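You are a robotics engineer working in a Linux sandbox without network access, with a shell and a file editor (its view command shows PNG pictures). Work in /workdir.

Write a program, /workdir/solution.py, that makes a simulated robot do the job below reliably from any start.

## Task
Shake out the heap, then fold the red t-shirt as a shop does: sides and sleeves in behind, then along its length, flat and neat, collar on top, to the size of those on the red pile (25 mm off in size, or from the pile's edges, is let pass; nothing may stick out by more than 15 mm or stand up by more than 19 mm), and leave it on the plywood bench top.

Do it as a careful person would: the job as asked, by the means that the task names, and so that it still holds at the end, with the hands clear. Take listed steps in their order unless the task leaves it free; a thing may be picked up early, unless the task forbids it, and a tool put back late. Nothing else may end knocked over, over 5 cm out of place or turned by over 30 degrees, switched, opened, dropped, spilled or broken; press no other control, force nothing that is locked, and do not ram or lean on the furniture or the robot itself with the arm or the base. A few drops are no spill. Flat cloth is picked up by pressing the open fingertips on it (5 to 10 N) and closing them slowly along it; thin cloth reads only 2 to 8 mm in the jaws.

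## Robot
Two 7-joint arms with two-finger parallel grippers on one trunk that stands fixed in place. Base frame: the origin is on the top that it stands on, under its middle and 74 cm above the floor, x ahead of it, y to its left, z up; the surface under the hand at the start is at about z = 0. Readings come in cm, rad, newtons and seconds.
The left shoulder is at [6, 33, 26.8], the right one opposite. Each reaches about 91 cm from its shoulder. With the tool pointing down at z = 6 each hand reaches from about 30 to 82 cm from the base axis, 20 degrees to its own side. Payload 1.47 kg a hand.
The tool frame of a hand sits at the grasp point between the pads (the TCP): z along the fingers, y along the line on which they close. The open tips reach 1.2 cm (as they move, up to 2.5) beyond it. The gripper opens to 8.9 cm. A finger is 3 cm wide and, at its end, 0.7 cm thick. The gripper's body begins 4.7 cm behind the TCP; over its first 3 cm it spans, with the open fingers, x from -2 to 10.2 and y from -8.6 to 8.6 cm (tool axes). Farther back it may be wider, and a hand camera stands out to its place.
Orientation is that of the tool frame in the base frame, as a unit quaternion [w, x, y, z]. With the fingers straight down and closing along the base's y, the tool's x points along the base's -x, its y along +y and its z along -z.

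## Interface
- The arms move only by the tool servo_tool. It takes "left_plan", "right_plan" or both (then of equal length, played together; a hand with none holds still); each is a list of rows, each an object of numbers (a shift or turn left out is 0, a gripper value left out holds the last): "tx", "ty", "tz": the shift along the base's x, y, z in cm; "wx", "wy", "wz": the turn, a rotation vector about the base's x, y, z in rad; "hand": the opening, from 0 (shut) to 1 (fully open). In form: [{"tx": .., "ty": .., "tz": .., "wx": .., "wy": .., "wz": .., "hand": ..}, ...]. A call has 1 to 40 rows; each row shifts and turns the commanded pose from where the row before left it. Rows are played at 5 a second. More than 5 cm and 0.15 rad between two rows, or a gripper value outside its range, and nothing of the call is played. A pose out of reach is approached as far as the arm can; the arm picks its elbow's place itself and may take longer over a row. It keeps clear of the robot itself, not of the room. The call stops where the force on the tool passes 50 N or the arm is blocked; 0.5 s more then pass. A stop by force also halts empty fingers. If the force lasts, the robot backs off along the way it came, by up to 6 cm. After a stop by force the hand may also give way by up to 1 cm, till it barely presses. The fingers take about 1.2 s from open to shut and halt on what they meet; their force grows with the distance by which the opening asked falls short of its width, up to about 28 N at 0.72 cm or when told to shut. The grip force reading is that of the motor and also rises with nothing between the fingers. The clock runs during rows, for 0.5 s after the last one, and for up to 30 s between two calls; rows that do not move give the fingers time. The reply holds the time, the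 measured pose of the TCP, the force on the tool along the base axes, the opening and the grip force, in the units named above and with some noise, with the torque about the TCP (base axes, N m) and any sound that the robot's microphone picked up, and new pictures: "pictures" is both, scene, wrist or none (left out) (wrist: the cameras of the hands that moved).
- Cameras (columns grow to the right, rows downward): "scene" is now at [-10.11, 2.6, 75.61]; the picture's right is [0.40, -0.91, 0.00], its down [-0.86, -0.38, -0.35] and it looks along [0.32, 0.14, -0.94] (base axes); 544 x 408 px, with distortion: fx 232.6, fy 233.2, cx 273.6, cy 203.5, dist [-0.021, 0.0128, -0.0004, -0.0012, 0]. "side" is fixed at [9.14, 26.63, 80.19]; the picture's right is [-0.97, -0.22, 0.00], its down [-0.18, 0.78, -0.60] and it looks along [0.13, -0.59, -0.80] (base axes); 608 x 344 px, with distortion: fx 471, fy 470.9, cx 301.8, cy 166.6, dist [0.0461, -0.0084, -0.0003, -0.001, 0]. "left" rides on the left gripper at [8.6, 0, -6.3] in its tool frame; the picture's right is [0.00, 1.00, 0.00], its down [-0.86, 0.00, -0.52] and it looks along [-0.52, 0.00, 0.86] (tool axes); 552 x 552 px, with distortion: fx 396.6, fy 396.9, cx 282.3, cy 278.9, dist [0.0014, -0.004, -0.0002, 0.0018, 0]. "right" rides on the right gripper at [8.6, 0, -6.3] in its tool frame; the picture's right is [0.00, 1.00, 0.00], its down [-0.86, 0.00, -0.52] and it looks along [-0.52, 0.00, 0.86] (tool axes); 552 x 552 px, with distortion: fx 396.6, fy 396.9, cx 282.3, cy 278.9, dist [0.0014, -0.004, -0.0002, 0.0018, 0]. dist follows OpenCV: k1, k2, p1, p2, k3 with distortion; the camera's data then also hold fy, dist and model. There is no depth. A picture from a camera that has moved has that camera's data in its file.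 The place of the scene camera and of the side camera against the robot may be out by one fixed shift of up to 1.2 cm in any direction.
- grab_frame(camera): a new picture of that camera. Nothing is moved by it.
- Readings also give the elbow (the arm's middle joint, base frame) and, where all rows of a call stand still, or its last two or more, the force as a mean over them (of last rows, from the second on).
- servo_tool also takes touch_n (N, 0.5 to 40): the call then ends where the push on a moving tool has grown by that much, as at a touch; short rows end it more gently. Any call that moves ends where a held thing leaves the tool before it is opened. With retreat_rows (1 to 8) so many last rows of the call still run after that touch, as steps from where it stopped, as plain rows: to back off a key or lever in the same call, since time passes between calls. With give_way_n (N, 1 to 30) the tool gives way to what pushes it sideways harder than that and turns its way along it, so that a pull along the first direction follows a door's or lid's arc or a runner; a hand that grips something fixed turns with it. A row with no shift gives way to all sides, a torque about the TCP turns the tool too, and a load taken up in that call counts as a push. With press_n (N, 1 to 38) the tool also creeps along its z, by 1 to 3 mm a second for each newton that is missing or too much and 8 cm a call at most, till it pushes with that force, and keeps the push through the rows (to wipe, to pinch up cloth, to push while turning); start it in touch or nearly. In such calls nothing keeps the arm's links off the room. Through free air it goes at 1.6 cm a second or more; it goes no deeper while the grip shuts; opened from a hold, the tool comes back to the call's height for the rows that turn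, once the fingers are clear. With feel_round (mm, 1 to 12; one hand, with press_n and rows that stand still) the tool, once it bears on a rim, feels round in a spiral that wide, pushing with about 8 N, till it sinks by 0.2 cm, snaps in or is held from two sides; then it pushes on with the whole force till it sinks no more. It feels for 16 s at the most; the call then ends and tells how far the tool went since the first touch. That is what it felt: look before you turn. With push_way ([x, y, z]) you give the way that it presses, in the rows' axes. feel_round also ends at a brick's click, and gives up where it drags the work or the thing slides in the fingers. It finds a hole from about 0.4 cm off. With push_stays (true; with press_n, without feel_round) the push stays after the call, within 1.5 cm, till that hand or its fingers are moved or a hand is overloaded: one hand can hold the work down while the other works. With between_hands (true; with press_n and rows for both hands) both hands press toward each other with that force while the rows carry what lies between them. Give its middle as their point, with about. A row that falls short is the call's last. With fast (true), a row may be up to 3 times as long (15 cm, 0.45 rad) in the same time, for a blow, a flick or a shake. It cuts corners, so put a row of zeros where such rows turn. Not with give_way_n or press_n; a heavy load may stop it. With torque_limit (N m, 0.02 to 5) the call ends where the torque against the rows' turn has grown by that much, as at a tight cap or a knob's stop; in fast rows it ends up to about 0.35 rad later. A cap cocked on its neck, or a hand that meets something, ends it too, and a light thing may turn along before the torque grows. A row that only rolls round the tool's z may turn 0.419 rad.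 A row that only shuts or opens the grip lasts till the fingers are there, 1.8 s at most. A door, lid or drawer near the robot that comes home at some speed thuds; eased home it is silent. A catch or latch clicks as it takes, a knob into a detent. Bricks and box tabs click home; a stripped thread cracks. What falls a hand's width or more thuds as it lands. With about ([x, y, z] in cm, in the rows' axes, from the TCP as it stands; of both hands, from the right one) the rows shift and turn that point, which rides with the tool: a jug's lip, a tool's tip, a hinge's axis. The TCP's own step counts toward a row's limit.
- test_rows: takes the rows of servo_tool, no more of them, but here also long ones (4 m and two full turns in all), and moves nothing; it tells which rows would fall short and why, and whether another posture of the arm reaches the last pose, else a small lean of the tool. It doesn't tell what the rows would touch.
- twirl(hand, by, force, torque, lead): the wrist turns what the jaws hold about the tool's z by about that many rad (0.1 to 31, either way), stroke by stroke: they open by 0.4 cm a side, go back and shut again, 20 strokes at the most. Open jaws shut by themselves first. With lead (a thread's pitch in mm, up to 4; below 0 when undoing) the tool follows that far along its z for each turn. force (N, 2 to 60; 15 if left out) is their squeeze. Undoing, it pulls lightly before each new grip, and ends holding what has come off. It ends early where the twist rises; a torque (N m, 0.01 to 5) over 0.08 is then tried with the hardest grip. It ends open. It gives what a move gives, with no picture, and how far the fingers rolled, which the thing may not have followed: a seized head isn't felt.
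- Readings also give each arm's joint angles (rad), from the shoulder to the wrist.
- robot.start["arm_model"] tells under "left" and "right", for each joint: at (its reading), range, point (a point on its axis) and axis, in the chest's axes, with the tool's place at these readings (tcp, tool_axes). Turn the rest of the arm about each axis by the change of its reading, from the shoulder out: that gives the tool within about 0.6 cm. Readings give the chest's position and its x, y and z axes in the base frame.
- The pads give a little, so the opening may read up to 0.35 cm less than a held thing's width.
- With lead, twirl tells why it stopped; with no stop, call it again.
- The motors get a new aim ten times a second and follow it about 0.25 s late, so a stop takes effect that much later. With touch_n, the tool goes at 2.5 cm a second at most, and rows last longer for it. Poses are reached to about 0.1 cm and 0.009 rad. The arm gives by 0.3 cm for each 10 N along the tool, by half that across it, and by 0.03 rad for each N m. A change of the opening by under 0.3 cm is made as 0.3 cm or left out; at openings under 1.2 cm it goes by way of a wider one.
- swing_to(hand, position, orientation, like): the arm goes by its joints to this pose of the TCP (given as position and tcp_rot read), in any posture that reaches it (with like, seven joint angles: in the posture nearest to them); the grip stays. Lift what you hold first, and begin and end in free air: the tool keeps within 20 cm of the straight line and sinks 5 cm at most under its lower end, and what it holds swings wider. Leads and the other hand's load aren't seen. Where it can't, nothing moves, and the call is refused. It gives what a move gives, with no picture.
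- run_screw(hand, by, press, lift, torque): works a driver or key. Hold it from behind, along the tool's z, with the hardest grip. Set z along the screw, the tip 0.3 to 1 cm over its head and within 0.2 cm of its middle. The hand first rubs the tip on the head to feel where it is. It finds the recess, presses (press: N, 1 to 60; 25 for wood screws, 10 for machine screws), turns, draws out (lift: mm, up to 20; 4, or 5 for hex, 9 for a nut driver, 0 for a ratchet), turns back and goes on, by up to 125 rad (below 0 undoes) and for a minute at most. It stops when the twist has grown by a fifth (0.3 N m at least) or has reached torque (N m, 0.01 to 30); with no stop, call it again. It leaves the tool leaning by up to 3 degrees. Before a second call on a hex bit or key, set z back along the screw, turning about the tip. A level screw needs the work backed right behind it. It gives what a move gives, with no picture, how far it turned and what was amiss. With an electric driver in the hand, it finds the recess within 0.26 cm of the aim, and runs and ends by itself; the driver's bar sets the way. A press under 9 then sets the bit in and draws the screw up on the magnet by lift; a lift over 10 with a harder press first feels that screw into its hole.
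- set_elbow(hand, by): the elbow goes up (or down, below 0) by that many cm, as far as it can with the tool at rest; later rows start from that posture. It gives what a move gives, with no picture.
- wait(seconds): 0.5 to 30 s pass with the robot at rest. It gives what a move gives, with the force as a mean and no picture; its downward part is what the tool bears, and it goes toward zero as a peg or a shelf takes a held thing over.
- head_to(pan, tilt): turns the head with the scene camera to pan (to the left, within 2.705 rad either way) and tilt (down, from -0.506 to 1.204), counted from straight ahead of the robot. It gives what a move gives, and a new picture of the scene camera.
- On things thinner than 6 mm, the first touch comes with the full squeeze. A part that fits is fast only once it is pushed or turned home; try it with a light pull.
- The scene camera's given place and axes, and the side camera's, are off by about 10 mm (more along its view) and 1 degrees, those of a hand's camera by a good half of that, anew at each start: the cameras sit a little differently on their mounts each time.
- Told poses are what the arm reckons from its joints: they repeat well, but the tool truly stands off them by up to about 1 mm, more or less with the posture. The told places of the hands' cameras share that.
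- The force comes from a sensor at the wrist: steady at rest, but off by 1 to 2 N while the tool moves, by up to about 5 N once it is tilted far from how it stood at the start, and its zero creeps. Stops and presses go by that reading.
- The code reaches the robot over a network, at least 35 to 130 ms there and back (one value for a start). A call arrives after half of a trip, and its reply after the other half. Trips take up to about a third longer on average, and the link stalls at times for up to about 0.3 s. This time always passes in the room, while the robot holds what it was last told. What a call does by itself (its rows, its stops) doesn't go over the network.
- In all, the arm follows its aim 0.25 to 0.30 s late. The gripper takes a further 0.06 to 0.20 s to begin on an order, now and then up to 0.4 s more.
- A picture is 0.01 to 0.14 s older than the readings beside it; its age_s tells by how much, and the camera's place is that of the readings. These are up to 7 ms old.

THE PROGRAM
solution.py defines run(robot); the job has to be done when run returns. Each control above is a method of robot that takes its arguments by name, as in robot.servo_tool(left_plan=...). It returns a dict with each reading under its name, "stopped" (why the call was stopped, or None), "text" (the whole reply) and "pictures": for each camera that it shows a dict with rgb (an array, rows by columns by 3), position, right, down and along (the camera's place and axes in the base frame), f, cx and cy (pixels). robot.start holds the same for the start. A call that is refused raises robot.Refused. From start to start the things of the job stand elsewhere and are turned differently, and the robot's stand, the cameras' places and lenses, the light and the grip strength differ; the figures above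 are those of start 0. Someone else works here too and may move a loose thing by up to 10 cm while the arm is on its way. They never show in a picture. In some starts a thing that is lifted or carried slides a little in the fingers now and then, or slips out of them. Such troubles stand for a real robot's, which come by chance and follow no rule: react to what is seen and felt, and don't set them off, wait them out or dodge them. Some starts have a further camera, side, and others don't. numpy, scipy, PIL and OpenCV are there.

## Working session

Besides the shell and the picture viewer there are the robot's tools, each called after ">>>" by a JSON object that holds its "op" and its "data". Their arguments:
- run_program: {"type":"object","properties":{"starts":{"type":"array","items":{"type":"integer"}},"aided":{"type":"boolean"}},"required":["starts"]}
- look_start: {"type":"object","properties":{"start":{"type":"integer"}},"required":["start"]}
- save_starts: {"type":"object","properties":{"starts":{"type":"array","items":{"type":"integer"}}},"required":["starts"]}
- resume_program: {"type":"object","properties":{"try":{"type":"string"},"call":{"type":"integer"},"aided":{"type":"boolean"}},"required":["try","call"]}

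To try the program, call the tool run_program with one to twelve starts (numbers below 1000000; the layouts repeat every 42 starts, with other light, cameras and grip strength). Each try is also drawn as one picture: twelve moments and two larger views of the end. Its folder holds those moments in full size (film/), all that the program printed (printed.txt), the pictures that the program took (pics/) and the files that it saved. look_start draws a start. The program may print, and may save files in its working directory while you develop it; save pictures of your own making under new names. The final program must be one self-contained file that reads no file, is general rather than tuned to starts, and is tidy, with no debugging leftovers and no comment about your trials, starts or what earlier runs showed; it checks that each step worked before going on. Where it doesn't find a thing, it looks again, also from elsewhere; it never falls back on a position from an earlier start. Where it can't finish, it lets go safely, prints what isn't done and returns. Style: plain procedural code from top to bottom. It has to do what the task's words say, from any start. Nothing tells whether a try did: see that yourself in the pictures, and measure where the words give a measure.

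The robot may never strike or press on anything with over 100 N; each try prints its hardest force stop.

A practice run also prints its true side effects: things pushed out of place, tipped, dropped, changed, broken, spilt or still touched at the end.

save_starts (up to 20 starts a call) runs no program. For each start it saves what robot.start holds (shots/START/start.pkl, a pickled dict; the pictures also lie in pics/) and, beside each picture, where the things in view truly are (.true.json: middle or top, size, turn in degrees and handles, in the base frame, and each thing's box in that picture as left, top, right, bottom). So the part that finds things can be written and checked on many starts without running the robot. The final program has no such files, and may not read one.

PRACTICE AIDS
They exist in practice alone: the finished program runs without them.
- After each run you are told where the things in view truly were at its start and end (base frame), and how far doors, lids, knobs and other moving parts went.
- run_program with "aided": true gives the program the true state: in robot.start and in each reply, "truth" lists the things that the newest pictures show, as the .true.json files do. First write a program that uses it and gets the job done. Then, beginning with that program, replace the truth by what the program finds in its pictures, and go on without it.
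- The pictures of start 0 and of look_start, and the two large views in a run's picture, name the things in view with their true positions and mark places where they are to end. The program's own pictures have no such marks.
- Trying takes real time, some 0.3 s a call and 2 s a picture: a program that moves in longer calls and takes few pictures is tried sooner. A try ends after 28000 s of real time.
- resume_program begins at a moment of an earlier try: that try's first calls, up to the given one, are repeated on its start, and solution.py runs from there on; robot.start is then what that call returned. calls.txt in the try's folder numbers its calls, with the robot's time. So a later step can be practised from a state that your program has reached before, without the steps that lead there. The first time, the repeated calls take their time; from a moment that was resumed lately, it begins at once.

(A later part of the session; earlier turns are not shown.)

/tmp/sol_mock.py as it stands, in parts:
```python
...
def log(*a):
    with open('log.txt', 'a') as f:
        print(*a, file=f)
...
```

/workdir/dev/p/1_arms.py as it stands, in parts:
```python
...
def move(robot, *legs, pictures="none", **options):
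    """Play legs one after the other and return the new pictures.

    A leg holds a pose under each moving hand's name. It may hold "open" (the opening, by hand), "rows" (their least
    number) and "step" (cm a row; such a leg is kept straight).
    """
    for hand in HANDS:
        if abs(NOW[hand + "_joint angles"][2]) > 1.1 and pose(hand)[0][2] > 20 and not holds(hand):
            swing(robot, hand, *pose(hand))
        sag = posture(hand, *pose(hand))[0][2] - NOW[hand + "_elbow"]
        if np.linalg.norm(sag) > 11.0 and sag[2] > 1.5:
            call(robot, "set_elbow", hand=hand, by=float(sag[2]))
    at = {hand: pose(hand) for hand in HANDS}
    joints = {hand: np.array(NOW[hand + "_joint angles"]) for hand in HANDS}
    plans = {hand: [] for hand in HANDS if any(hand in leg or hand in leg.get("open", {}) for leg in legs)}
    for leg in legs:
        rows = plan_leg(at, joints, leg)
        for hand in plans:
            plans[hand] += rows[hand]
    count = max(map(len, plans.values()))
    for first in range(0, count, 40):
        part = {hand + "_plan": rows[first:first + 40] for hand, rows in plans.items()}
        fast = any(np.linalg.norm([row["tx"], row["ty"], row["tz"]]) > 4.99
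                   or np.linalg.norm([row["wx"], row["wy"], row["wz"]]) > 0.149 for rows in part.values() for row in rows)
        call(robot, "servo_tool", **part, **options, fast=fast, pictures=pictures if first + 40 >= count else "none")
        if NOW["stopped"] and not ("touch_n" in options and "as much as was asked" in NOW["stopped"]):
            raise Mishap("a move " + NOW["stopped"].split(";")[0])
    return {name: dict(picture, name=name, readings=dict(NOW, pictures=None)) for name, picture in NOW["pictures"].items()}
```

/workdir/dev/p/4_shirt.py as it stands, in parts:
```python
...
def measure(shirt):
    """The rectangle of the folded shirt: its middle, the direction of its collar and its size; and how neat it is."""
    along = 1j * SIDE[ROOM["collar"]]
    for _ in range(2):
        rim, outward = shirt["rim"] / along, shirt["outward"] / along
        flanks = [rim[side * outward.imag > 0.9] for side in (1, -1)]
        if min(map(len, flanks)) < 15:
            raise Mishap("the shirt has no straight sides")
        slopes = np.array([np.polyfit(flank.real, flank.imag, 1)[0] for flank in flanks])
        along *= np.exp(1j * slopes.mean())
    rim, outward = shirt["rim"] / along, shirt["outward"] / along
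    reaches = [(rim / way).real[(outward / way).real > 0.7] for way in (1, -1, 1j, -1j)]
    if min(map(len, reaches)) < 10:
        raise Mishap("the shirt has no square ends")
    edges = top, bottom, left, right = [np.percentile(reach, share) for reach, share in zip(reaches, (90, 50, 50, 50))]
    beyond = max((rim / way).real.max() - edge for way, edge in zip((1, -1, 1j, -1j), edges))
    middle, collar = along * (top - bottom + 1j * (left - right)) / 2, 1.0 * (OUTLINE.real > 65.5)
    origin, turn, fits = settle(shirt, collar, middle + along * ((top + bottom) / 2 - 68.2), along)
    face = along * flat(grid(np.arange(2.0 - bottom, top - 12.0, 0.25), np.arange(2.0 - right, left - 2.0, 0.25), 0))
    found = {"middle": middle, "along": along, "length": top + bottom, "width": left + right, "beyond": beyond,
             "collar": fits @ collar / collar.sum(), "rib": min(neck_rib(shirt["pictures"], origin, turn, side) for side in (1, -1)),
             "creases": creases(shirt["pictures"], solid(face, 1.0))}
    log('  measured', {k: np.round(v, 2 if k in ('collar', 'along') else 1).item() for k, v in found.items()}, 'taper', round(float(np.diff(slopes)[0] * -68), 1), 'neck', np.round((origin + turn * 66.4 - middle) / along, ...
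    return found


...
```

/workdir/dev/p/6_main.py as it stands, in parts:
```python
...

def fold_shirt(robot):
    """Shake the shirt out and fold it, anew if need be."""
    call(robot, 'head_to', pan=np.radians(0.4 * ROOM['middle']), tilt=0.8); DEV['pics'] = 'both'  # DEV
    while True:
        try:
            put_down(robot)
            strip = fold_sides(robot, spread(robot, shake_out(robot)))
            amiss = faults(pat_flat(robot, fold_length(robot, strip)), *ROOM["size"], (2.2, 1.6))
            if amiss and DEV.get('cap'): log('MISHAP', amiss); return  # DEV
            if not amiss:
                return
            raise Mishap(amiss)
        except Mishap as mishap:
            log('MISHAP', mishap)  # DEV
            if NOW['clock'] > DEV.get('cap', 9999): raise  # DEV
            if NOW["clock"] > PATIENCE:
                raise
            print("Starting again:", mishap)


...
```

>>> {"op": "run_program", "data": {"starts": [7,9,12,20,30,16,19,37], "aided": true}}

```text
start 7: the program ran to its end; ended at 409 s after 119 calls; force stops 0; side effects: none; picture: runs/028_start7/film.png
truly, at the start (base frame, cm): plywood bench top top [34.0, -27.0, 0.0], turned -90.0 degrees; red t-shirt middle [19.4, -11.6, 4.6], its own corners (two of the hem, then the upper outer ends) [[29.2, -15.9, 0.2], [26.0, -14.0, 0.2], [29.0, -7.7, 3.0], [28.9, -9.0, 0.4]], the middle of its top edge [13.6, -9.5, 7.9], 12% lying open; washing basket middle [41.5, 15.5, 4.3], turned -170.0 degrees; folded red t-shirt middle [21.3, -67.2, 3.7], turned -74.0 degrees; folded red t-shirt middle [22.5, -66.2, 1.7], turned -76.0 degrees; shirt board middle [21.9, -66.6, 0.4], turned -75.0 degrees
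truly, at the end (base frame, cm): plywood bench top top [34.0, -27.0, 0.0], turned -90.0 degrees; red t-shirt middle [43.0, -23.9, 1.4], its own corners (two of the hem, then the upper outer ends) [[34.2, -25.7, 0.3], [49.8, -29.1, 0.1], [41.0, -19.5, 1.1], [46.9, -14.4, 0.6]], the middle of its top edge [43.2, -5.0, 0.2], 31% lying open; washing basket middle [41.9, 15.6, 4.3], turned -169.0 degrees
The t-shirt is folded.

start 9: the program ran to its end; ended at 385 s after 105 calls; force stops 1, the hardest at 50 N; side effects: none; picture: runs/028_start9/film.png
truly, at the start (base frame, cm): plywood bench top top [34.0, -27.0, 0.0], turned -90.0 degrees; red t-shirt middle [18.6, -10.4, 4.6], its own corners (two of the hem, then the upper outer ends) [[8.8, -6.1, 0.2], [12.0, -8.0, 0.2], [9.0, -14.3, 3.0], [9.1, -13.0, 0.4]], the middle of its top edge [24.5, -12.5, 7.9], 13% lying open; folded red t-shirt middle [18.8, -64.1, 3.7], turned -93.0 degrees; folded red t-shirt middle [20.5, -64.2, 1.7], turned -96.0 degrees; washing basket middle [47.8, 26.0, 4.3], turned 179.0 degrees; shirt board middle [19.5, -63.7, 0.4], turned -94.0 degrees
truly, at the end (base frame, cm): plywood bench top top [34.0, -27.0, 0.0], turned -90.0 degrees; red t-shirt middle [48.5, 1.4, 0.9], its own corners (two of the hem, then the upper outer ends) [[27.2, -21.9, 1.4], [39.5, 22.5, 0.1], [61.4, 29.4, 0.9], [63.1, -30.4, 0.8]], the middle of its top edge [60.2, 1.2, 0.2], 58% lying open; washing basket middle [47.7, 27.0, 5.0], turned 179.0 degrees
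Starting again: a move stopped in row 11 (left hand): the held thing left the tool
Starting again: a move stopped in row 3 (right hand): the force on the tool passed its limit at 50 N (the readings are from after the stop)
Not done: the t-shirt is not folded as asked; the shoulders were not found

start 12: the program ran to its end; ended at 430 s after 117 calls; force stops 0; side effects: shirt basket is still touched; picture: runs/028_start12/film.png
truly, at the start (base frame, cm): plywood bench top top [34.0, -22.0, 0.0], turned -90.0 degrees; red t-shirt middle [18.4, -4.5, 4.1], its own corners (two of the hem, then the upper outer ends) [[8.9, -5.8, 0.9], [19.2, -2.3, 0.1], [9.8, -15.2, 0.8], [10.9, 1.9, 0.1]], the middle of its top edge [29.0, -7.9, 0.4], 12% lying open; washing basket middle [29.6, 30.3, 4.3], turned -179.0 degrees
truly, at the end (base frame, cm): plywood bench top top [34.0, -22.0, 0.0], turned -90.0 degrees; red t-shirt middle [41.2, 26.4, 2.3], its own corners (two of the hem, then the upper outer ends) [[36.0, 35.3, 0.2], [40.5, 22.5, 0.1], [47.3, 16.3, 0.2], [32.3, 27.3, 1.3]], the middle of its top edge [42.0, 35.3, 3.0], 17% lying open; washing basket middle [29.6, 31.3, 7.0], turned -178.0 degrees
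Starting again: the shoulders were not found
Not done: the t-shirt is not folded as asked; a move stopped in row 11 (right hand): the held thing left the tool
Trying again: a move stopped in row 21 (right hand): the held thing left the tool

start 20: the program ran to its end; ended at 432 s after 114 calls; force stops 1, the hardest at 50 N; side effects: none; picture: runs/028_start20/film.png
truly, at the start (base frame, cm): plywood bench top top [34.0, -22.0, 0.0], turned -90.0 degrees; red t-shirt middle [18.4, -4.5, 4.1], its own corners (two of the hem, then the upper outer ends) [[8.9, -5.8, 0.9], [19.2, -2.3, 0.1], [9.8, -15.2, 0.8], [10.9, 1.9, 0.1]], the middle of its top edge [29.0, -7.9, 0.4], 12% lying open; washing basket middle [34.7, 27.1, 4.3], turned -161.0 degrees
truly, at the end (base frame, cm): plywood bench top top [34.0, -22.0, 0.0], turned -90.0 degrees; red t-shirt middle [50.2, 1.4, 0.8], its own corners (two of the hem, then the upper outer ends) [[62.8, -32.8, 1.2], [45.5, -33.0, 0.2], [23.4, 15.2, 0.1], [42.8, 19.5, 0.7]], the middle of its top edge [54.4, 27.0, 0.2], 55% lying open; washing basket middle [34.1, 26.7, 4.7], turned -160.0 degrees
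Starting again: a move stopped in row 1 (right hand): the force on the tool passed its limit at 50 N (the readings are from after the stop)
Starting again: a move stopped in row 22 (left hand): the held thing left the tool
Not done: the t-shirt is not folded as asked; the sides did not fold in neatly

start 30: the program ran to its end; ended at 406 s after 113 calls; force stops 1, the hardest at 50 N; side effects: none; picture: runs/028_start30/film.png
truly, at the start (base frame, cm): plywood bench top top [34.0, -27.0, 0.0], turned -90.0 degrees; red t-shirt middle [18.7, -10.4, 4.6], its own corners (two of the hem, then the upper outer ends) [[8.8, -6.1, 0.2], [12.0, -8.0, 0.2], [9.0, -14.3, 3.0], [9.1, -13.0, 0.4]], the middle of its top edge [24.5, -12.5, 7.9], 13% lying open; folded red t-shirt middle [25.0, -66.9, 3.7], turned -74.0 degrees; folded red t-shirt middle [26.2, -66.0, 1.7], turned -76.0 degrees; shirt board middle [25.5, -66.4, 0.4], turned -75.0 degrees; washing basket middle [47.4, 25.9, 4.3], turned -172.0 degrees
truly, at the end (base frame, cm): plywood bench top top [34.0, -27.0, 0.0], turned -90.0 degrees; red t-shirt middle [49.9, -0.6, 0.7], its own corners (two of the hem, then the upper outer ends) [[36.1, -19.7, 0.2], [30.0, 25.9, 0.1], [64.8, 23.3, 0.5], [63.2, -25.0, 0.1]], the middle of its top edge [55.9, -8.8, 0.6], 59% lying open; washing basket middle [48.0, 26.4, 4.8], turned -172.0 degrees
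Starting again: the shoulders were not found
Starting again: a move stopped in row 11 (right hand): the force on the tool passed its limit at 50 N (the readings are from after the stop)
Not done: the t-shirt is not folded as asked; the shoulders were not found

start 16: the program ran to its end; ended at 425 s after 118 calls; force stops 0; side effects: none; picture: runs/028_start16/film.png
truly, at the start (base frame, cm): plywood bench top top [21.0, -8.0, 0.0], turned 90.0 degrees; red t-shirt middle [36.6, -25.5, 4.1], its own corners (two of the hem, then the upper outer ends) [[46.1, -24.2, 0.9], [35.8, -27.7, 0.1], [45.2, -14.8, 0.8], [44.1, -31.9, 0.1]], the middle of its top edge [26.0, -22.1, 0.4], 12% lying open; washing basket middle [27.7, -56.4, 4.3], turned 6.0 degrees; folded red t-shirt middle [37.4, 34.2, 3.7], turned 94.0 degrees
truly, at the end (base frame, cm): plywood bench top top [21.0, -8.0, 0.0], turned 90.0 degrees; red t-shirt middle [44.3, -26.9, 0.7], its own corners (two of the hem, then the upper outer ends) [[30.7, 7.7, 0.8], [50.3, 9.3, 0.6], [39.1, -45.1, 0.5], [20.3, -42.8, 0.2]], the middle of its top edge [49.6, -56.5, 0.4], 59% lying open; folded red t-shirt middle [37.4, 34.2, 3.7], turned 94.0 degrees; folded red t-shirt middle [35.9, 33.3, 1.7], turned 91.0 degrees; shirt board middle [36.8, 33.8, 0.4], turned 93.0 degrees; washing basket middle [39.4, -56.9, 4.8], turned 6.0 degrees
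Trying again: a move stopped in row 6 (right hand): the held thing left the tool
Starting again: a move stopped in row 10 (right hand): the arm was blocked (forearm on something outside)
Not done: the t-shirt is not folded as asked; the shirt does not lie spread out

start 19: the program ran to its end; ended at 495 s after 129 calls; force stops 0; side effects: none; picture: runs/028_start19/film.png
truly, at the start (base frame, cm): plywood bench top top [21.0, 22.0, 0.0], turned 90.0 degrees; red t-shirt middle [35.4, 7.5, 4.1], its own corners (two of the hem, then the upper outer ends) [[25.9, 6.2, 0.9], [36.2, 9.7, 0.1], [26.8, -3.2, 0.8], [27.9, 13.9, 0.1]], the middle of its top edge [46.0, 4.0, 0.4], 12% lying open; folded red t-shirt middle [31.8, 62.8, 3.7], turned 75.0 degrees; folded red t-shirt middle [30.4, 62.2, 1.7], turned 72.0 degrees; shirt board middle [31.1, 62.6, 0.4], turned 73.0 degrees; washing basket middle [30.4, -28.5, 4.3], turned 20.0 degrees
truly, at the end (base frame, cm): plywood bench top top [21.0, 22.0, 0.0], turned 90.0 degrees; red t-shirt middle [42.4, -4.9, 0.8], its own corners (two of the hem, then the upper outer ends) [[30.3, 26.4, 0.2], [47.5, 27.6, 1.7], [37.6, -22.2, 0.8], [18.9, -15.8, 0.3]], the middle of its top edge [49.4, -31.9, 0.2], 62% lying open; washing basket middle [30.3, -29.4, 4.8], turned 19.0 degrees
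Starting again: the shirt does not lie spread out
Starting again: the shoulders were not found
Not done: the t-shirt is not folded as asked; the sides did not fold in neatly

start 37: the program ran to its end; ended at 46 s after 19 calls; force stops 0; side effects: none; picture: runs/028_start37/film.png
truly, at the start (base frame, cm): plywood bench top top [21.0, 2.0, 0.0], turned 90.0 degrees; red t-shirt middle [36.6, -15.5, 4.1], its own corners (two of the hem, then the upper outer ends) [[46.1, -14.2, 0.9], [35.8, -17.7, 0.1], [45.2, -4.8, 0.8], [44.1, -21.9, 0.1]], the middle of its top edge [26.0, -12.1, 0.4], 12% lying open; washing basket middle [28.8, -50.5, 4.3], turned -12.0 degrees
truly, at the end (base frame, cm): plywood bench top top [21.0, 2.0, 0.0], turned 90.0 degrees; red t-shirt middle [36.6, -15.5, 4.1], its own corners (two of the hem, then the upper outer ends) [[46.1, -14.2, 0.9], [35.8, -17.7, 0.1], [45.2, -4.8, 0.8], [44.1, -21.9, 0.1]], the middle of its top edge [26.0, -12.1, 0.4], 12% lying open; washing basket middle [39.5, 41.8, 8.9], turned -12.0 degrees; folded red t-shirt middle [37.3, 44.8, 3.7], turned 75.0 degrees; folded red t-shirt middle [35.8, 44.2, 1.7], turned 72.0 degrees; shirt board middle [36.6, 44.6, 0.4], turned 74.0 degrees
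Trying again: the right arm has no room
Not done: the t-shirt is not folded as asked; the right arm has no room
Not done: the bench is not left as it was; the right arm has no room
```

```bash
cd /workdir; cat > dev/flow.py <<'E'
"""python3 dev/flow.py RUN 'starts' : one line per event"""
import sys,re
for s in sys.argv[2].split():
    print('=====',s); last=''; out=[]; L=open(f'/workdir/runs/{sys.argv[1]}_start{s}/log.txt').read().splitlines()
    n=t=''
    for i,l in enumerate(L):
        m=re.match(r'#(\d+) \[ *(\d+) cpu [\d.]+\] ([\d.]+) (\S+) ?(\S*) ?(.*)',l)
        if m:
            n,real,t,rows,tag,rest=m.groups(); t=round(float(t))
            if rows=='6rows' and tag.startswith('pinch'):
                g=[re.search(r'^    (.) .* w ([\d.]+)/([\d.]+)',x) for x in L[i+1:i+3]]
                out.append(f"#{n}@{t} {tag.split('<')[-1] if 'take_tr' not in tag else tag.split('<')[2]}"[:60].replace('fold_shirt',tag.split('<')[1])+' '+' '.join(f'{x[1]}{x[2]}/{float(x[3]):.0f}' for x in g if x))
            if 'stopped' in rest and 'as much as' not in rest: out.append(f'\n  #{n}@{t} !!! {tag} {rest[:75]}')
        elif l.startswith('  grip'): out.append('g:'+' '.join(l.split()[2:]))
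        elif l.startswith('  length ') and 'fold' not in l: out.append('L'+l.split()[1])
        elif l.startswith('  cuts'): out.append(f'\n  #{n}@{t} cuts '+l[7:60]+'\n  ')
        elif l.startswith('  shoulders'): out.append(l.strip())
        elif l.startswith('  spread'): out.append(f'\n  #{n}@{t} spread '+re.sub(r'hem \[.*\] ','',l[l.index('fits'):])+'\n  ')
        elif l.startswith('  measured'): out.append(f'\n  #{n}@{t} measured '+re.sub(r"(\.\d\d)\d+",r"\1",l[l.index("'length"):l.index('spreads')].replace("'",''))+'\n  ')
        elif l.startswith('  relief'): out.append(l.strip())
        elif l.startswith('MISHAP'): out.append(f'\n  @{t} '+l[:90]+'\n  ')
    print('  '+re.sub(r'\n\s*\n','\n',' '.join(out)), '\n  end',t,'real',real)
E
python3 dev/flow.py 028 '7 9 12 20 30 16 19 37'
```

```text
===== 7
  #26@65 shake_out r1.03/24 g:H0 4.5 #29@80 take_lowest l0.87/28 g:S1 6.6 #32@96 take_lowest r0.97/27 g:H1 5.4 L52.9 
  #37@114 cuts [(62, [0.99, 0.27]), (44, [0.76, 0.96]), (44, [0.51, 
   #39@124 shake_out l0.37/28 g:S0 1.2 #42@143 take_lowest r0.28/19 g:H1 1.8 L79.9 
  #48@164 cuts [(112, [0.96, 0.75]), (64, [0.77, 0.89]), (58, [0.95,
   shoulders [6.8, 12.2, 0.3, -0.4] #50@179 spread l0.32/19 r0.37/24 #54@194 spread r4.53/0 #55@198 spread r0.39/21 g:H0 5.6 L55.3 
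  #60@214 spread fits 0.91 off 1.0 area 2335 length 56.8 rib 0.9 False
   #62@222 turn_over l0.37/28 r0.37/25 
  #65@237 spread fits 0.93 off 3.8 area 2514 length 60.2 rib 2.5 True
   #67@253 lay_strip l0.28/28 r0.6/3 
  #72@270 measured length: 66.6, width: 28.8, beyond: 1.6, collar: 0.91, rib: 2.70, creases: 13.39} taper 3.9 neck (31.5+0.6j) 
   #74@280 fold_length l0.23/28 r0.23/22 
  #76@288 measured length: 36.6, width: 30.5, beyond: 1.1, collar: 0.93, rib: 3.0, creases: 9.60} taper -5.6 neck (16.6-1j) 
   relief [1.  2.  3.1 4.1 4.7 5.2 5.4] relief [1.2 1.7 2.7 3.5 3.9 4.2 4.2] relief [1.2 1.6 2.5 3.3 3.6 3.9 4.1] relief [1.2 1.7 2.7 3.3 3.6 3.9 4. ] 
  #104@373 measured length: 36.6, width: 31.2, beyond: 0.9, collar: 0.96, rib: 3.0, creases: 8.89} taper -7.0 neck (16.6-0.8j) 
  @373 MISHAP its width is off
   
  end 409 real 3750
===== 9
  #26@66 shake_out r1.0/28 g:H1 14.5 #29@82 take_lowest l0.43/28 g:H0 2.9 #33@101 take_lowest r0.36/25 g:S1 1.6 L74.4 
  #39@121 cuts [(50, [0.77, 0.0]), (49, [0.19, 0.98]), (34, [0.0, 0.
   #41@128 shake_out l0.4/28 g:H0 2.9 #44@150 take_lowest r0.48/6 g:S1 1.8 L74.9 
  #49@167 cuts [(122, [0.97, 0.97]), (65, [0.84, 0.82]), (58, [0.69,
   shoulders [7.2, 7.5, 0.4, -0.8] #51@178 spread l0.32/28 r0.36/28 #56@202 spread r0.24/28 g:H0 4.3 L64.5 
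  #61@219 spread fits 0.92 off 3.1 area 2184 length 48.2 rib 1.3 False
   #63@229 turn_over l0.32/28 r0.24/28 
  #66@244 spread fits 0.95 off 3.8 area 2560 length 56.1 rib 3.6 True
   #68@255 turn_over l0.32/20 r0.36/22 
  #72@270 spread fits 0.96 off 2.6 area 2163 length 56.6 rib 0.8 False
   #74@280 turn_over l0.32/28 r0.53/28 
  #75@284 !!! carry<turn_over<fold_sides stopped in row 11 (left hand): the held thing left the tool; the commanded  
  @284 MISHAP a move stopped in row 11 (left hand): the held thing left the tool
  #76@285 !!! put_down<fold_shirt stopped in row 3 (right hand): the force on the tool passed its limit at 50 
  @285 MISHAP a move stopped in row 3 (right hand): the force on the tool passed its limit at 50 
   #80@298 shake_out r0.4/28 g:H0 14.5 #83@314 take_lowest l0.55/28 g:S1 2.0 #86@331 take_lowest r0.43/28 g:S0 1.9 L62.7 
  #91@349 cuts [(39, [0.0, 0.84])]
  @349 MISHAP the shoulders were not found
   
  end 385 real 4114
===== 12
  #26@68 shake_out r0.63/28 g:H1 12.2 #29@87 take_lowest l0.63/19 g:H1 1.6 #32@103 take_lowest r0.39/28 g:S1 2.6 L54.2 
  #37@121 cuts [(50, [0.38, 0.95]), (50, [0.97, 0.54]), (49, [0.71, 
   #39@136 shake_out l0.69/13 g:H0 3.5 #42@153 take_lowest r0.81/22 g:S1 3.2 L69.4 
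  #48@172 cuts [(76, [0.78, 0.83]), (58, [0.74, 0.79]), (38, [0.78, 
   #50@180 shake_out l0.39/28 g:S0 3.3 #53@195 take_lowest r0.48/28 g:S1 0.4 L63.2 
  #58@212 cuts []
  @212 MISHAP the shoulders were not found
   #61@225 shake_out l0.45/28 g:S0 2.3 #64@247 take_lowest r0.39/22 g:S1 3.6 #68@265 take_lowest l0.63/23 g:S0 4.1 L64.5 
  #73@285 cuts [(55, [0.83, 0.79]), (49, [0.7, 0.78]), (48, [0.84, 0
   #75@296 shake_out r0.39/28 g:S1 2.4 #78@315 take_lowest l0.57/28 g:H0 1.6 L69.5 
  #83@334 cuts [(90, [0.85, 0.97]), (61, [0.93, 0.81]), (48, [0.26, 
   shoulders [6.2, 6.2, 0.2, -0.9] #85@342 spread l0.39/28 r0.72/18 #92@366 spread r0.75/18 g:H0 10.5 
  #93@369 !!! draw_taut<spread<fold_shirt stopped in row 11 (right hand): the held thing left the tool; the commanded 
  @369 MISHAP a move stopped in row 11 (right hand): the held thing left the tool
  #104@399 !!! carry_basket<move_basket<tidy_up stopped in row 21 (right hand): the held thing left the tool; the commanded 
  @399 MISHAP a move stopped in row 21 (right hand): the held thing left the tool
   
  end 430 real 4495
===== 20
  #26@65 shake_out r0.39/27 g:H1 13.2 #29@83 take_lowest l0.57/28 g:H0 3.5 #33@104 take_lowest r0.36/28 g:S1 1.7 L70.4 
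  #38@123 cuts [(111, [0.99, 0.98]), (65, [0.49, 0.82]), (56, [0.59,
   shoulders [6.8, 6.5, 0.4, -0.6] #40@136 spread l0.36/23 r0.39/23 
  #44@148 !!! look_at<take_trailing<spread stopped in row 1 (right hand): the force on the tool passed its limit at 50 
  @148 MISHAP a move stopped in row 1 (right hand): the force on the tool passed its limit at 50 
   #48@161 shake_out l0.44/28 g:S0 9.9 #51@176 take_lowest r0.52/28 g:H1 8.7 #54@191 take_lowest l0.44/28 g:S1 4.4 L57.4 
  #59@209 cuts [(72, [1.0, 0.99]), (53, [0.77, 0.67])]
   #61@217 shake_out l0.47/28 g:S0 19.2 #64@234 take_lowest r0.44/28 g:H0 4.0 L59.3 
  #69@252 cuts [(106, [0.99, 0.22]), (57, [0.01, 0.97]), (57, [0.8, 
   shoulders [7.4, 4.9, 4.5, 2.2] #71@267 spread l0.81/7 r0.31/21 
  #72@273 !!! carry<spread<fold_shirt stopped in row 22 (left hand): the held thing left the tool; the commanded  
  @273 MISHAP a move stopped in row 22 (left hand): the held thing left the tool
   #76@286 shake_out r0.73/18 g:S1 9.8 #79@301 take_lowest l0.47/28 g:H0 4.5 #83@322 take_lowest r0.36/28 g:S1 2.3 L74.5 
  #88@342 cuts [(118, [0.98, 0.98]), (42, [0.33, 0.79])]
   shoulders [7.4, 7.4, 0.4, -0.8] #90@353 spread l0.29/18 r0.31/22 #95@377 spread r0.36/28 g:H0 1.1 L64.3 
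  #100@397 spread fits 0.94 off 6.4 area 1985 length 56.7 rib 1.2 False
  @397 MISHAP the sides did not fold in neatly
   
  end 432 real 4444
===== 30
  #26@63 shake_out r0.77/25 g:H1 14.9 #29@78 take_lowest l0.73/19 g:H1 7.2 #33@96 take_lowest r0.77/18 g:S0 5.3 L55.4 
  #38@114 cuts [(51, [0.96, 0.01])]
   #40@125 shake_out r0.4/28 g:S1 12.3 #43@142 take_lowest l0.4/22 g:H0 7.1 L69.4 
  #48@160 cuts [(40, [0.89, 0.33]), (39, [0.07, 0.93]), (34, [0.81, 
   #50@171 shake_out l0.35/28 g:H1 1.4 #53@187 take_lowest r0.44/21 g:S0 15.1 L71.6 
  #59@205 cuts [(66, [0.76, 0.0])]
  @205 MISHAP the shoulders were not found
  #61@211 !!! pinch<pick_up<shake_out stopped in row 11 (right hand): the force on the tool passed its limit at 5 
  @211 MISHAP a move stopped in row 11 (right hand): the force on the tool passed its limit at 50
   #64@225 shake_out l0.33/28 g:H1 2.0 #67@243 take_lowest r0.35/28 g:S0 2.2 #71@260 take_lowest l0.84/28 g:H1 2.2 L66.9 
  #77@279 cuts [(47, [0.81, 0.53]), (29, [0.82, 0.0])]
   #79@287 shake_out r0.48/19 g:S0 1.8 #82@306 take_lowest l0.55/27 g:H1 2.5 L69.9 
  #87@324 cuts [(66, [0.35, 0.86]), (42, [0.86, 0.21]), (40, [0.65, 
   #89@334 shake_out l0.48/28 g:S1 4.9 #92@350 take_lowest r0.68/16 g:S0 1.9 L56.7 
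  #98@368 cuts []
  @368 MISHAP the shoulders were not found
   
  end 406 real 4222
===== 16
  
  #17@35 !!! carry_basket<move_basket<prepare stopped in row 6 (right hand): the held thing left the tool; the commanded  
  @35 MISHAP a move stopped in row 6 (right hand): the held thing left the tool
   #34@78 shake_out r0.56/25 g:S1 2.3 #37@94 take_lowest l0.8/20 g:S0 1.3 #40@112 take_lowest r0.36/22 g:H1 1.9 L58.8 
  #45@129 cuts [(79, [0.96, 0.12]), (45, [0.92, 0.58]), (41, [0.39, 
   #47@138 shake_out r0.48/25 g:S1 3.8 #50@155 take_lowest l0.52/25 g:S0 2.9 L63.8 
  #55@174 cuts []
  #56@178 !!! pinch<pick_up<shake_out stopped in row 10 (right hand): the arm was blocked (forearm on something o 
  @178 MISHAP a move stopped in row 10 (right hand): the arm was blocked (forearm on something ou
   #60@190 shake_out l0.68/18 g:S0 2.7 #64@210 take_lowest r0.32/25 g:H1 3.2 #67@231 take_lowest l0.36/25 g:S1 17.3 L68.5 
  #72@248 cuts [(44, [0.77, 0.0])]
   #74@258 shake_out l0.4/25 g:S0 1.4 #77@276 take_lowest r0.36/25 g:H1 3.5 L76.3 
  #82@295 cuts [(117, [0.98, 0.88]), (69, [0.92, 0.99]), (65, [0.93,
   shoulders [0.7, -0.4, 5.5, 5.2] #84@303 spread l0.36/21 r0.32/25 #88@318 spread l4.48/0 #89@325 spread l0.32/25 g:H1 7.1 L60.1 
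  #94@344 spread fits 0.86 off 6.1 area 2111 length 46.8 rib 0.5 False
   #96@356 turn_over l0.24/20 r0.24/25 
  #99@369 spread fits 0.85 off 2.8 area 2203 length 60.9 rib 1.2 True
   #101@377 turn_over l0.36/22 r0.36/24 
  #104@392 spread fits 0.88 off 3.5 area 1894 length 54.5 rib 0.7 False
  @392 MISHAP the shirt does not lie spread out
   
  end 425 real 4176
===== 19
  #25@63 shake_out r0.5/28 g:S1 2.4 #29@80 take_lowest l0.43/28 g:H0 2.8 #32@97 take_lowest r0.36/24 g:S1 1.7 L77.4 
  #37@116 cuts [(118, [0.99, 0.98]), (59, [0.87, 0.78]), (33, [0.77,
   shoulders [0.3, -0.5, 6.4, 6.6] #39@128 spread l0.36/24 r0.4/18 #43@142 spread l4.54/0 #44@147 spread l0.4/22 g:H1 9.5 L55.3 
  #49@163 spread fits 0.85 off 7.3 area 1956 length 54.5 rib 1.2 False
   #51@171 turn_over l0.43/17 r0.4/21 
  #54@185 spread fits 0.79 off 5.6 area 1846 length 59.8 rib 1.2 False
  @185 MISHAP the shirt does not lie spread out
   #57@195 shake_out l0.47/28 g:H0 4.9 #60@215 take_lowest r0.36/28 g:S0 6.4 #63@235 take_lowest l0.36/28 g:H0 2.0 L66.2 
  #68@254 cuts [(56, [0.84, 0.0])]
   #70@262 shake_out l0.4/28 g:H1 8.0 #73@279 take_lowest r0.36/18 g:S0 13.0 L72.4 
  #78@295 cuts [(40, [0.0, 0.84])]
   #80@303 shake_out l0.47/28 g:H0 6.5 #83@316 take_lowest r0.72/21 g:S0 8.9 L60.8 
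  #88@334 cuts [(48, [0.83, 0.25]), (41, [0.0, 0.81])]
  @334 MISHAP the shoulders were not found
   #91@348 shake_out r0.36/28 g:S1 1.8 #94@367 take_lowest l0.36/28 g:H0 2.8 #97@388 take_lowest r0.58/21 g:S1 1.6 L77.1 
  #102@406 cuts [(111, [0.9, 0.84]), (58, [0.95, 0.79]), (57, [0.25, 
   shoulders [0.1, 1.2, 6.7, 10.7] #104@418 spread l0.36/22 r0.4/19 #110@443 spread l0.25/21 g:H1 4.3 L64.5 
  #115@459 spread fits 0.75 off 4.0 area 2181 length 48.3 rib 0.8 False
  @459 MISHAP the sides did not fold in neatly
   
  end 495 real 4827
===== 37
  
  @46 MISHAP the right arm has no room
   
  end 46 real 94
```

```bash
cd /workdir; export OPENBLAS_NUM_THREADS=1; COLS=6 STEP=0.27 python3 dev/tops.py 028 '7:37,48 9:39,49,91 12:37,48,58,73,83 20:38,59,69,88 30:38,48,59,77,87,98 16:45,55,72,82 19:37,68,78,88,102'
```

```text
(no output)
```

View /workdir/dev/t.png

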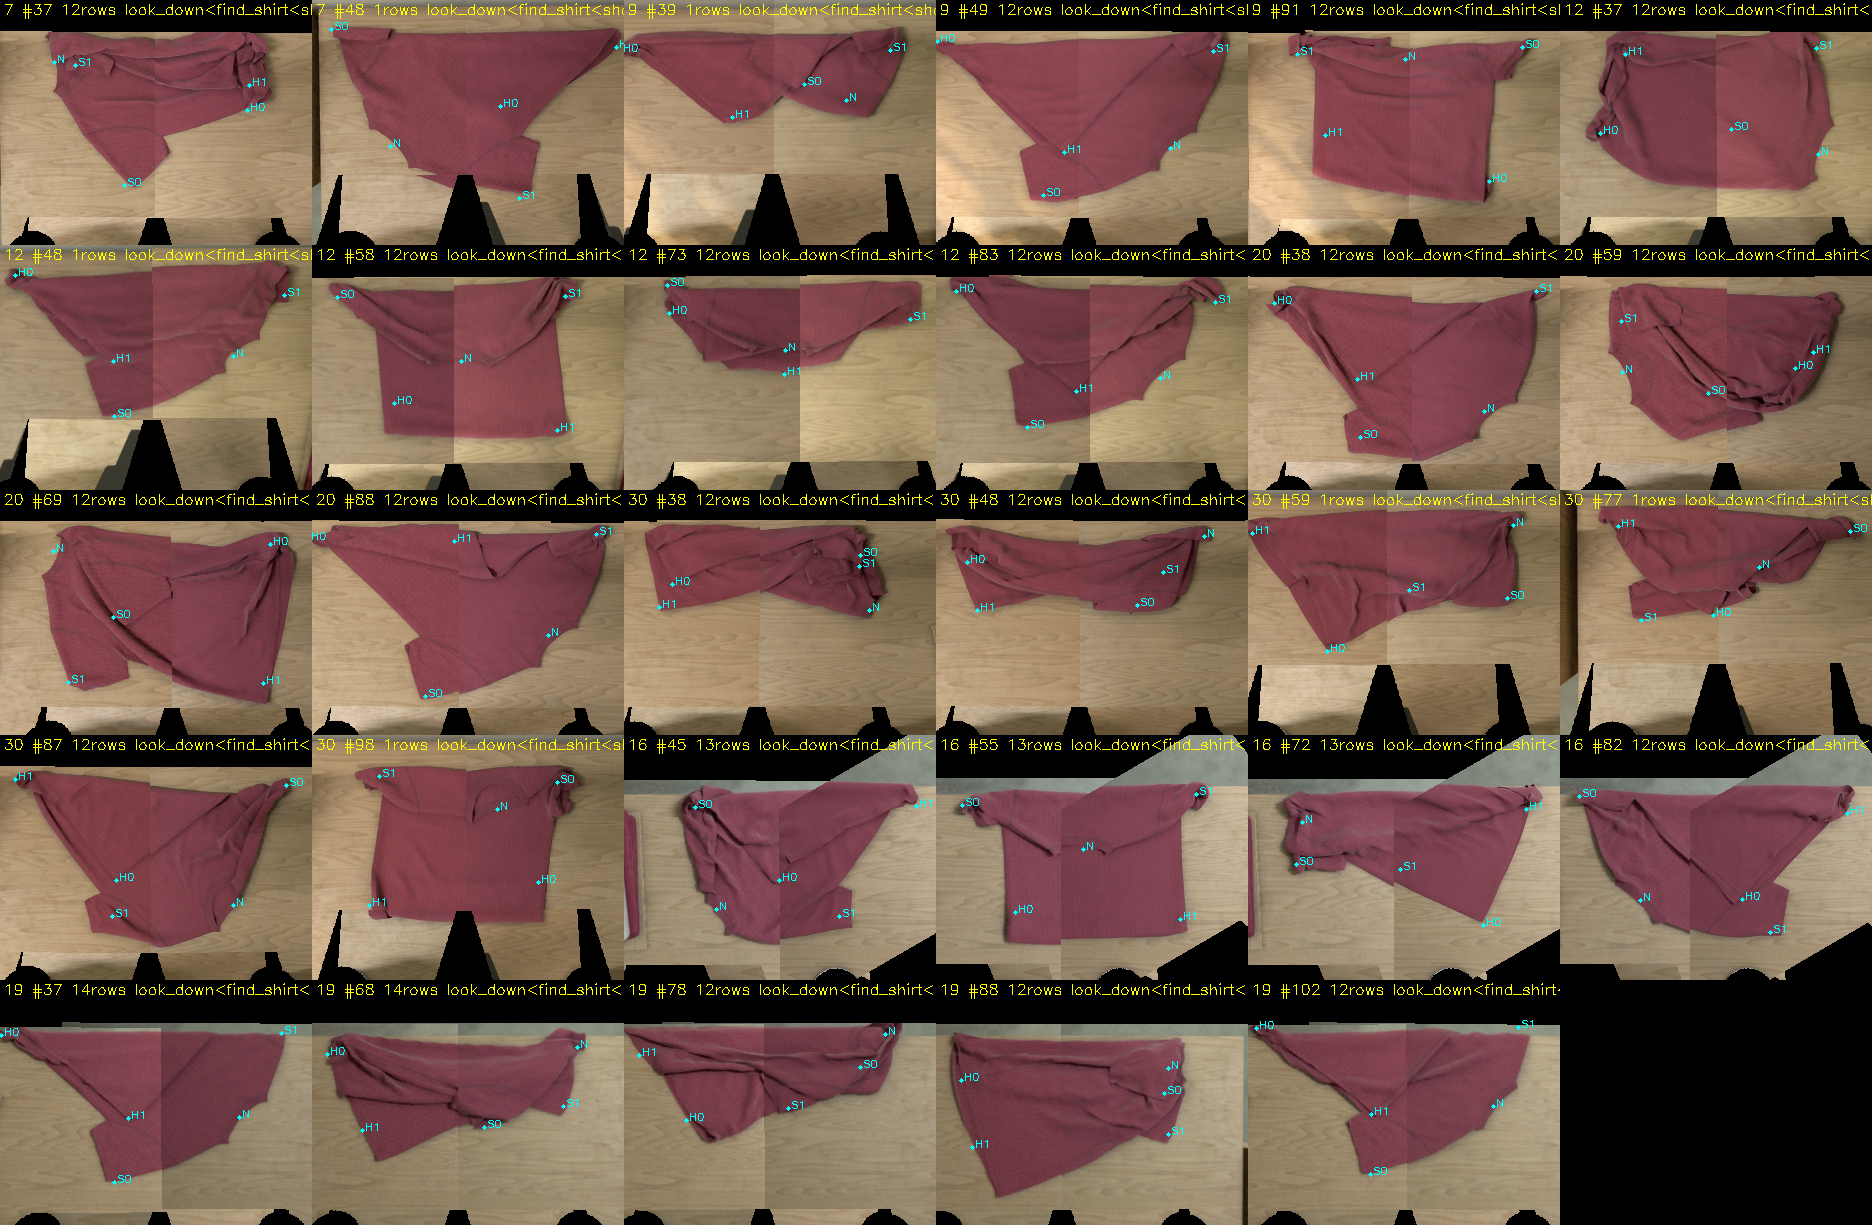

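```bash
cd /workdir; export OPENBLAS_NUM_THREADS=1; COLS=5 STEP=0.24 python3 dev/tops.py 028 '7:60,65,72,76,104 9:61,66,72 20:100 16:94,99,104 19:49,54,115'
```

```text
(no output)
```

View /workdir/dev/t.png

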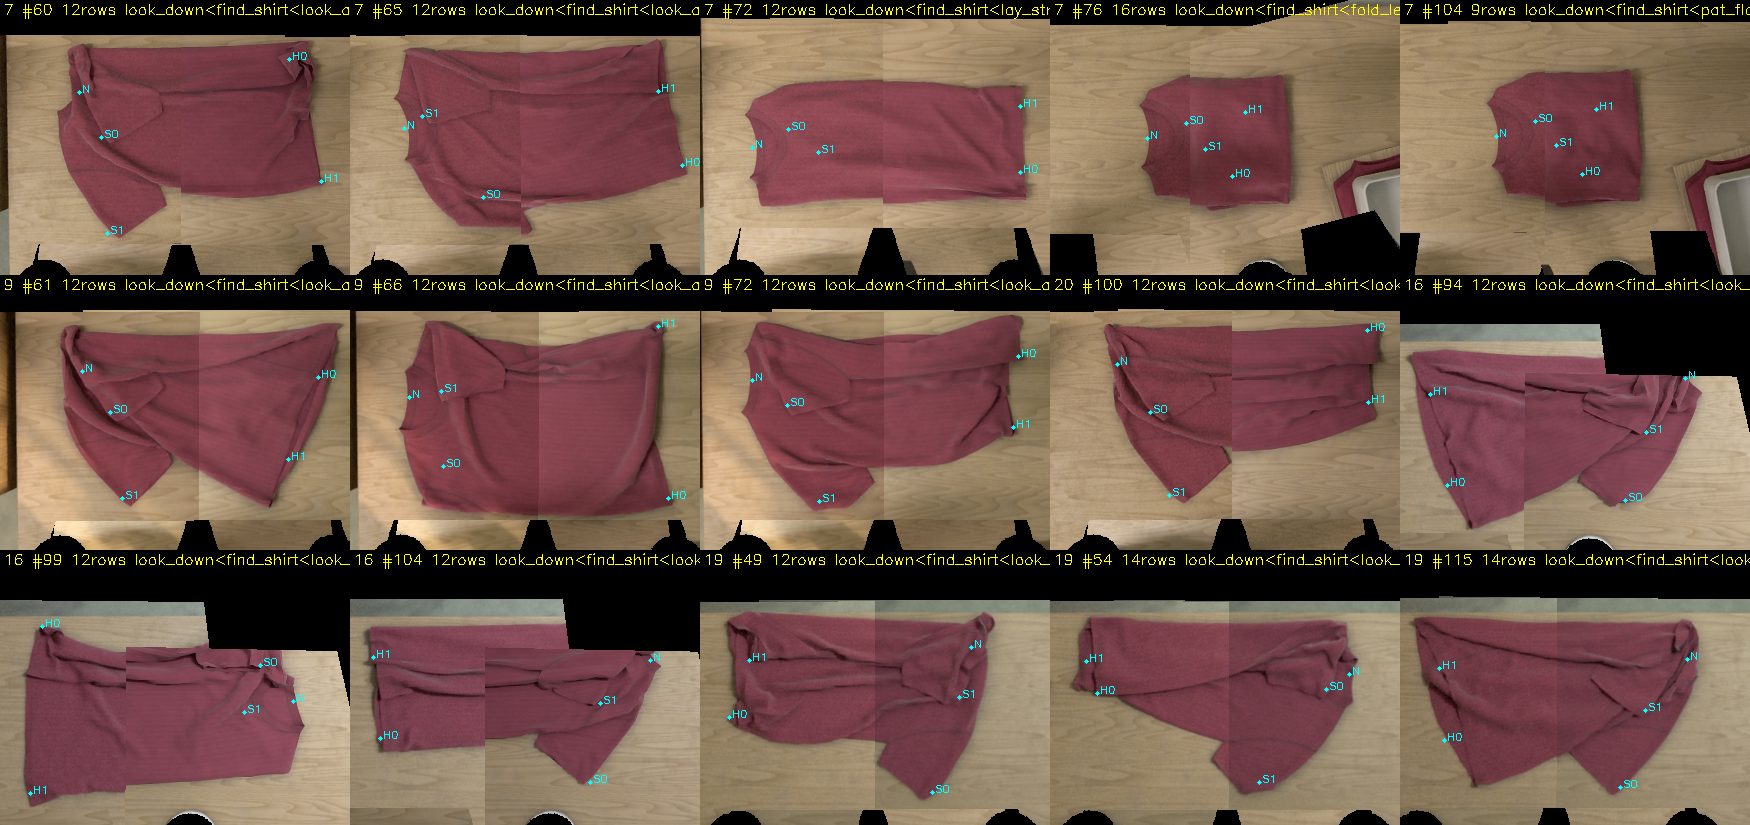

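```bash
cd /workdir; ls; wc -l dev/p/*; cat dev/x_full.py; cat dev/mk.sh
```

```text
__pycache__
dev
pics
runs
shots
solution.py
start0
   52 dev/p/0_head.py
  279 dev/p/1_arms.py
  123 dev/p/2_eyes.py
  199 dev/p/3_survey.py
  232 dev/p/4_shirt.py
  386 dev/p/5_cloth.py
   72 dev/p/6_main.py
 1343 total
DEV['cap'] = 340
#!/bin/bash
# dev/mk.sh tail.py  -> solution.py with the dev logging
cd /workdir; cat dev/p/0_head.py dev/devhead.py dev/p/[1-8]_*.py "$@" > solution.py
```

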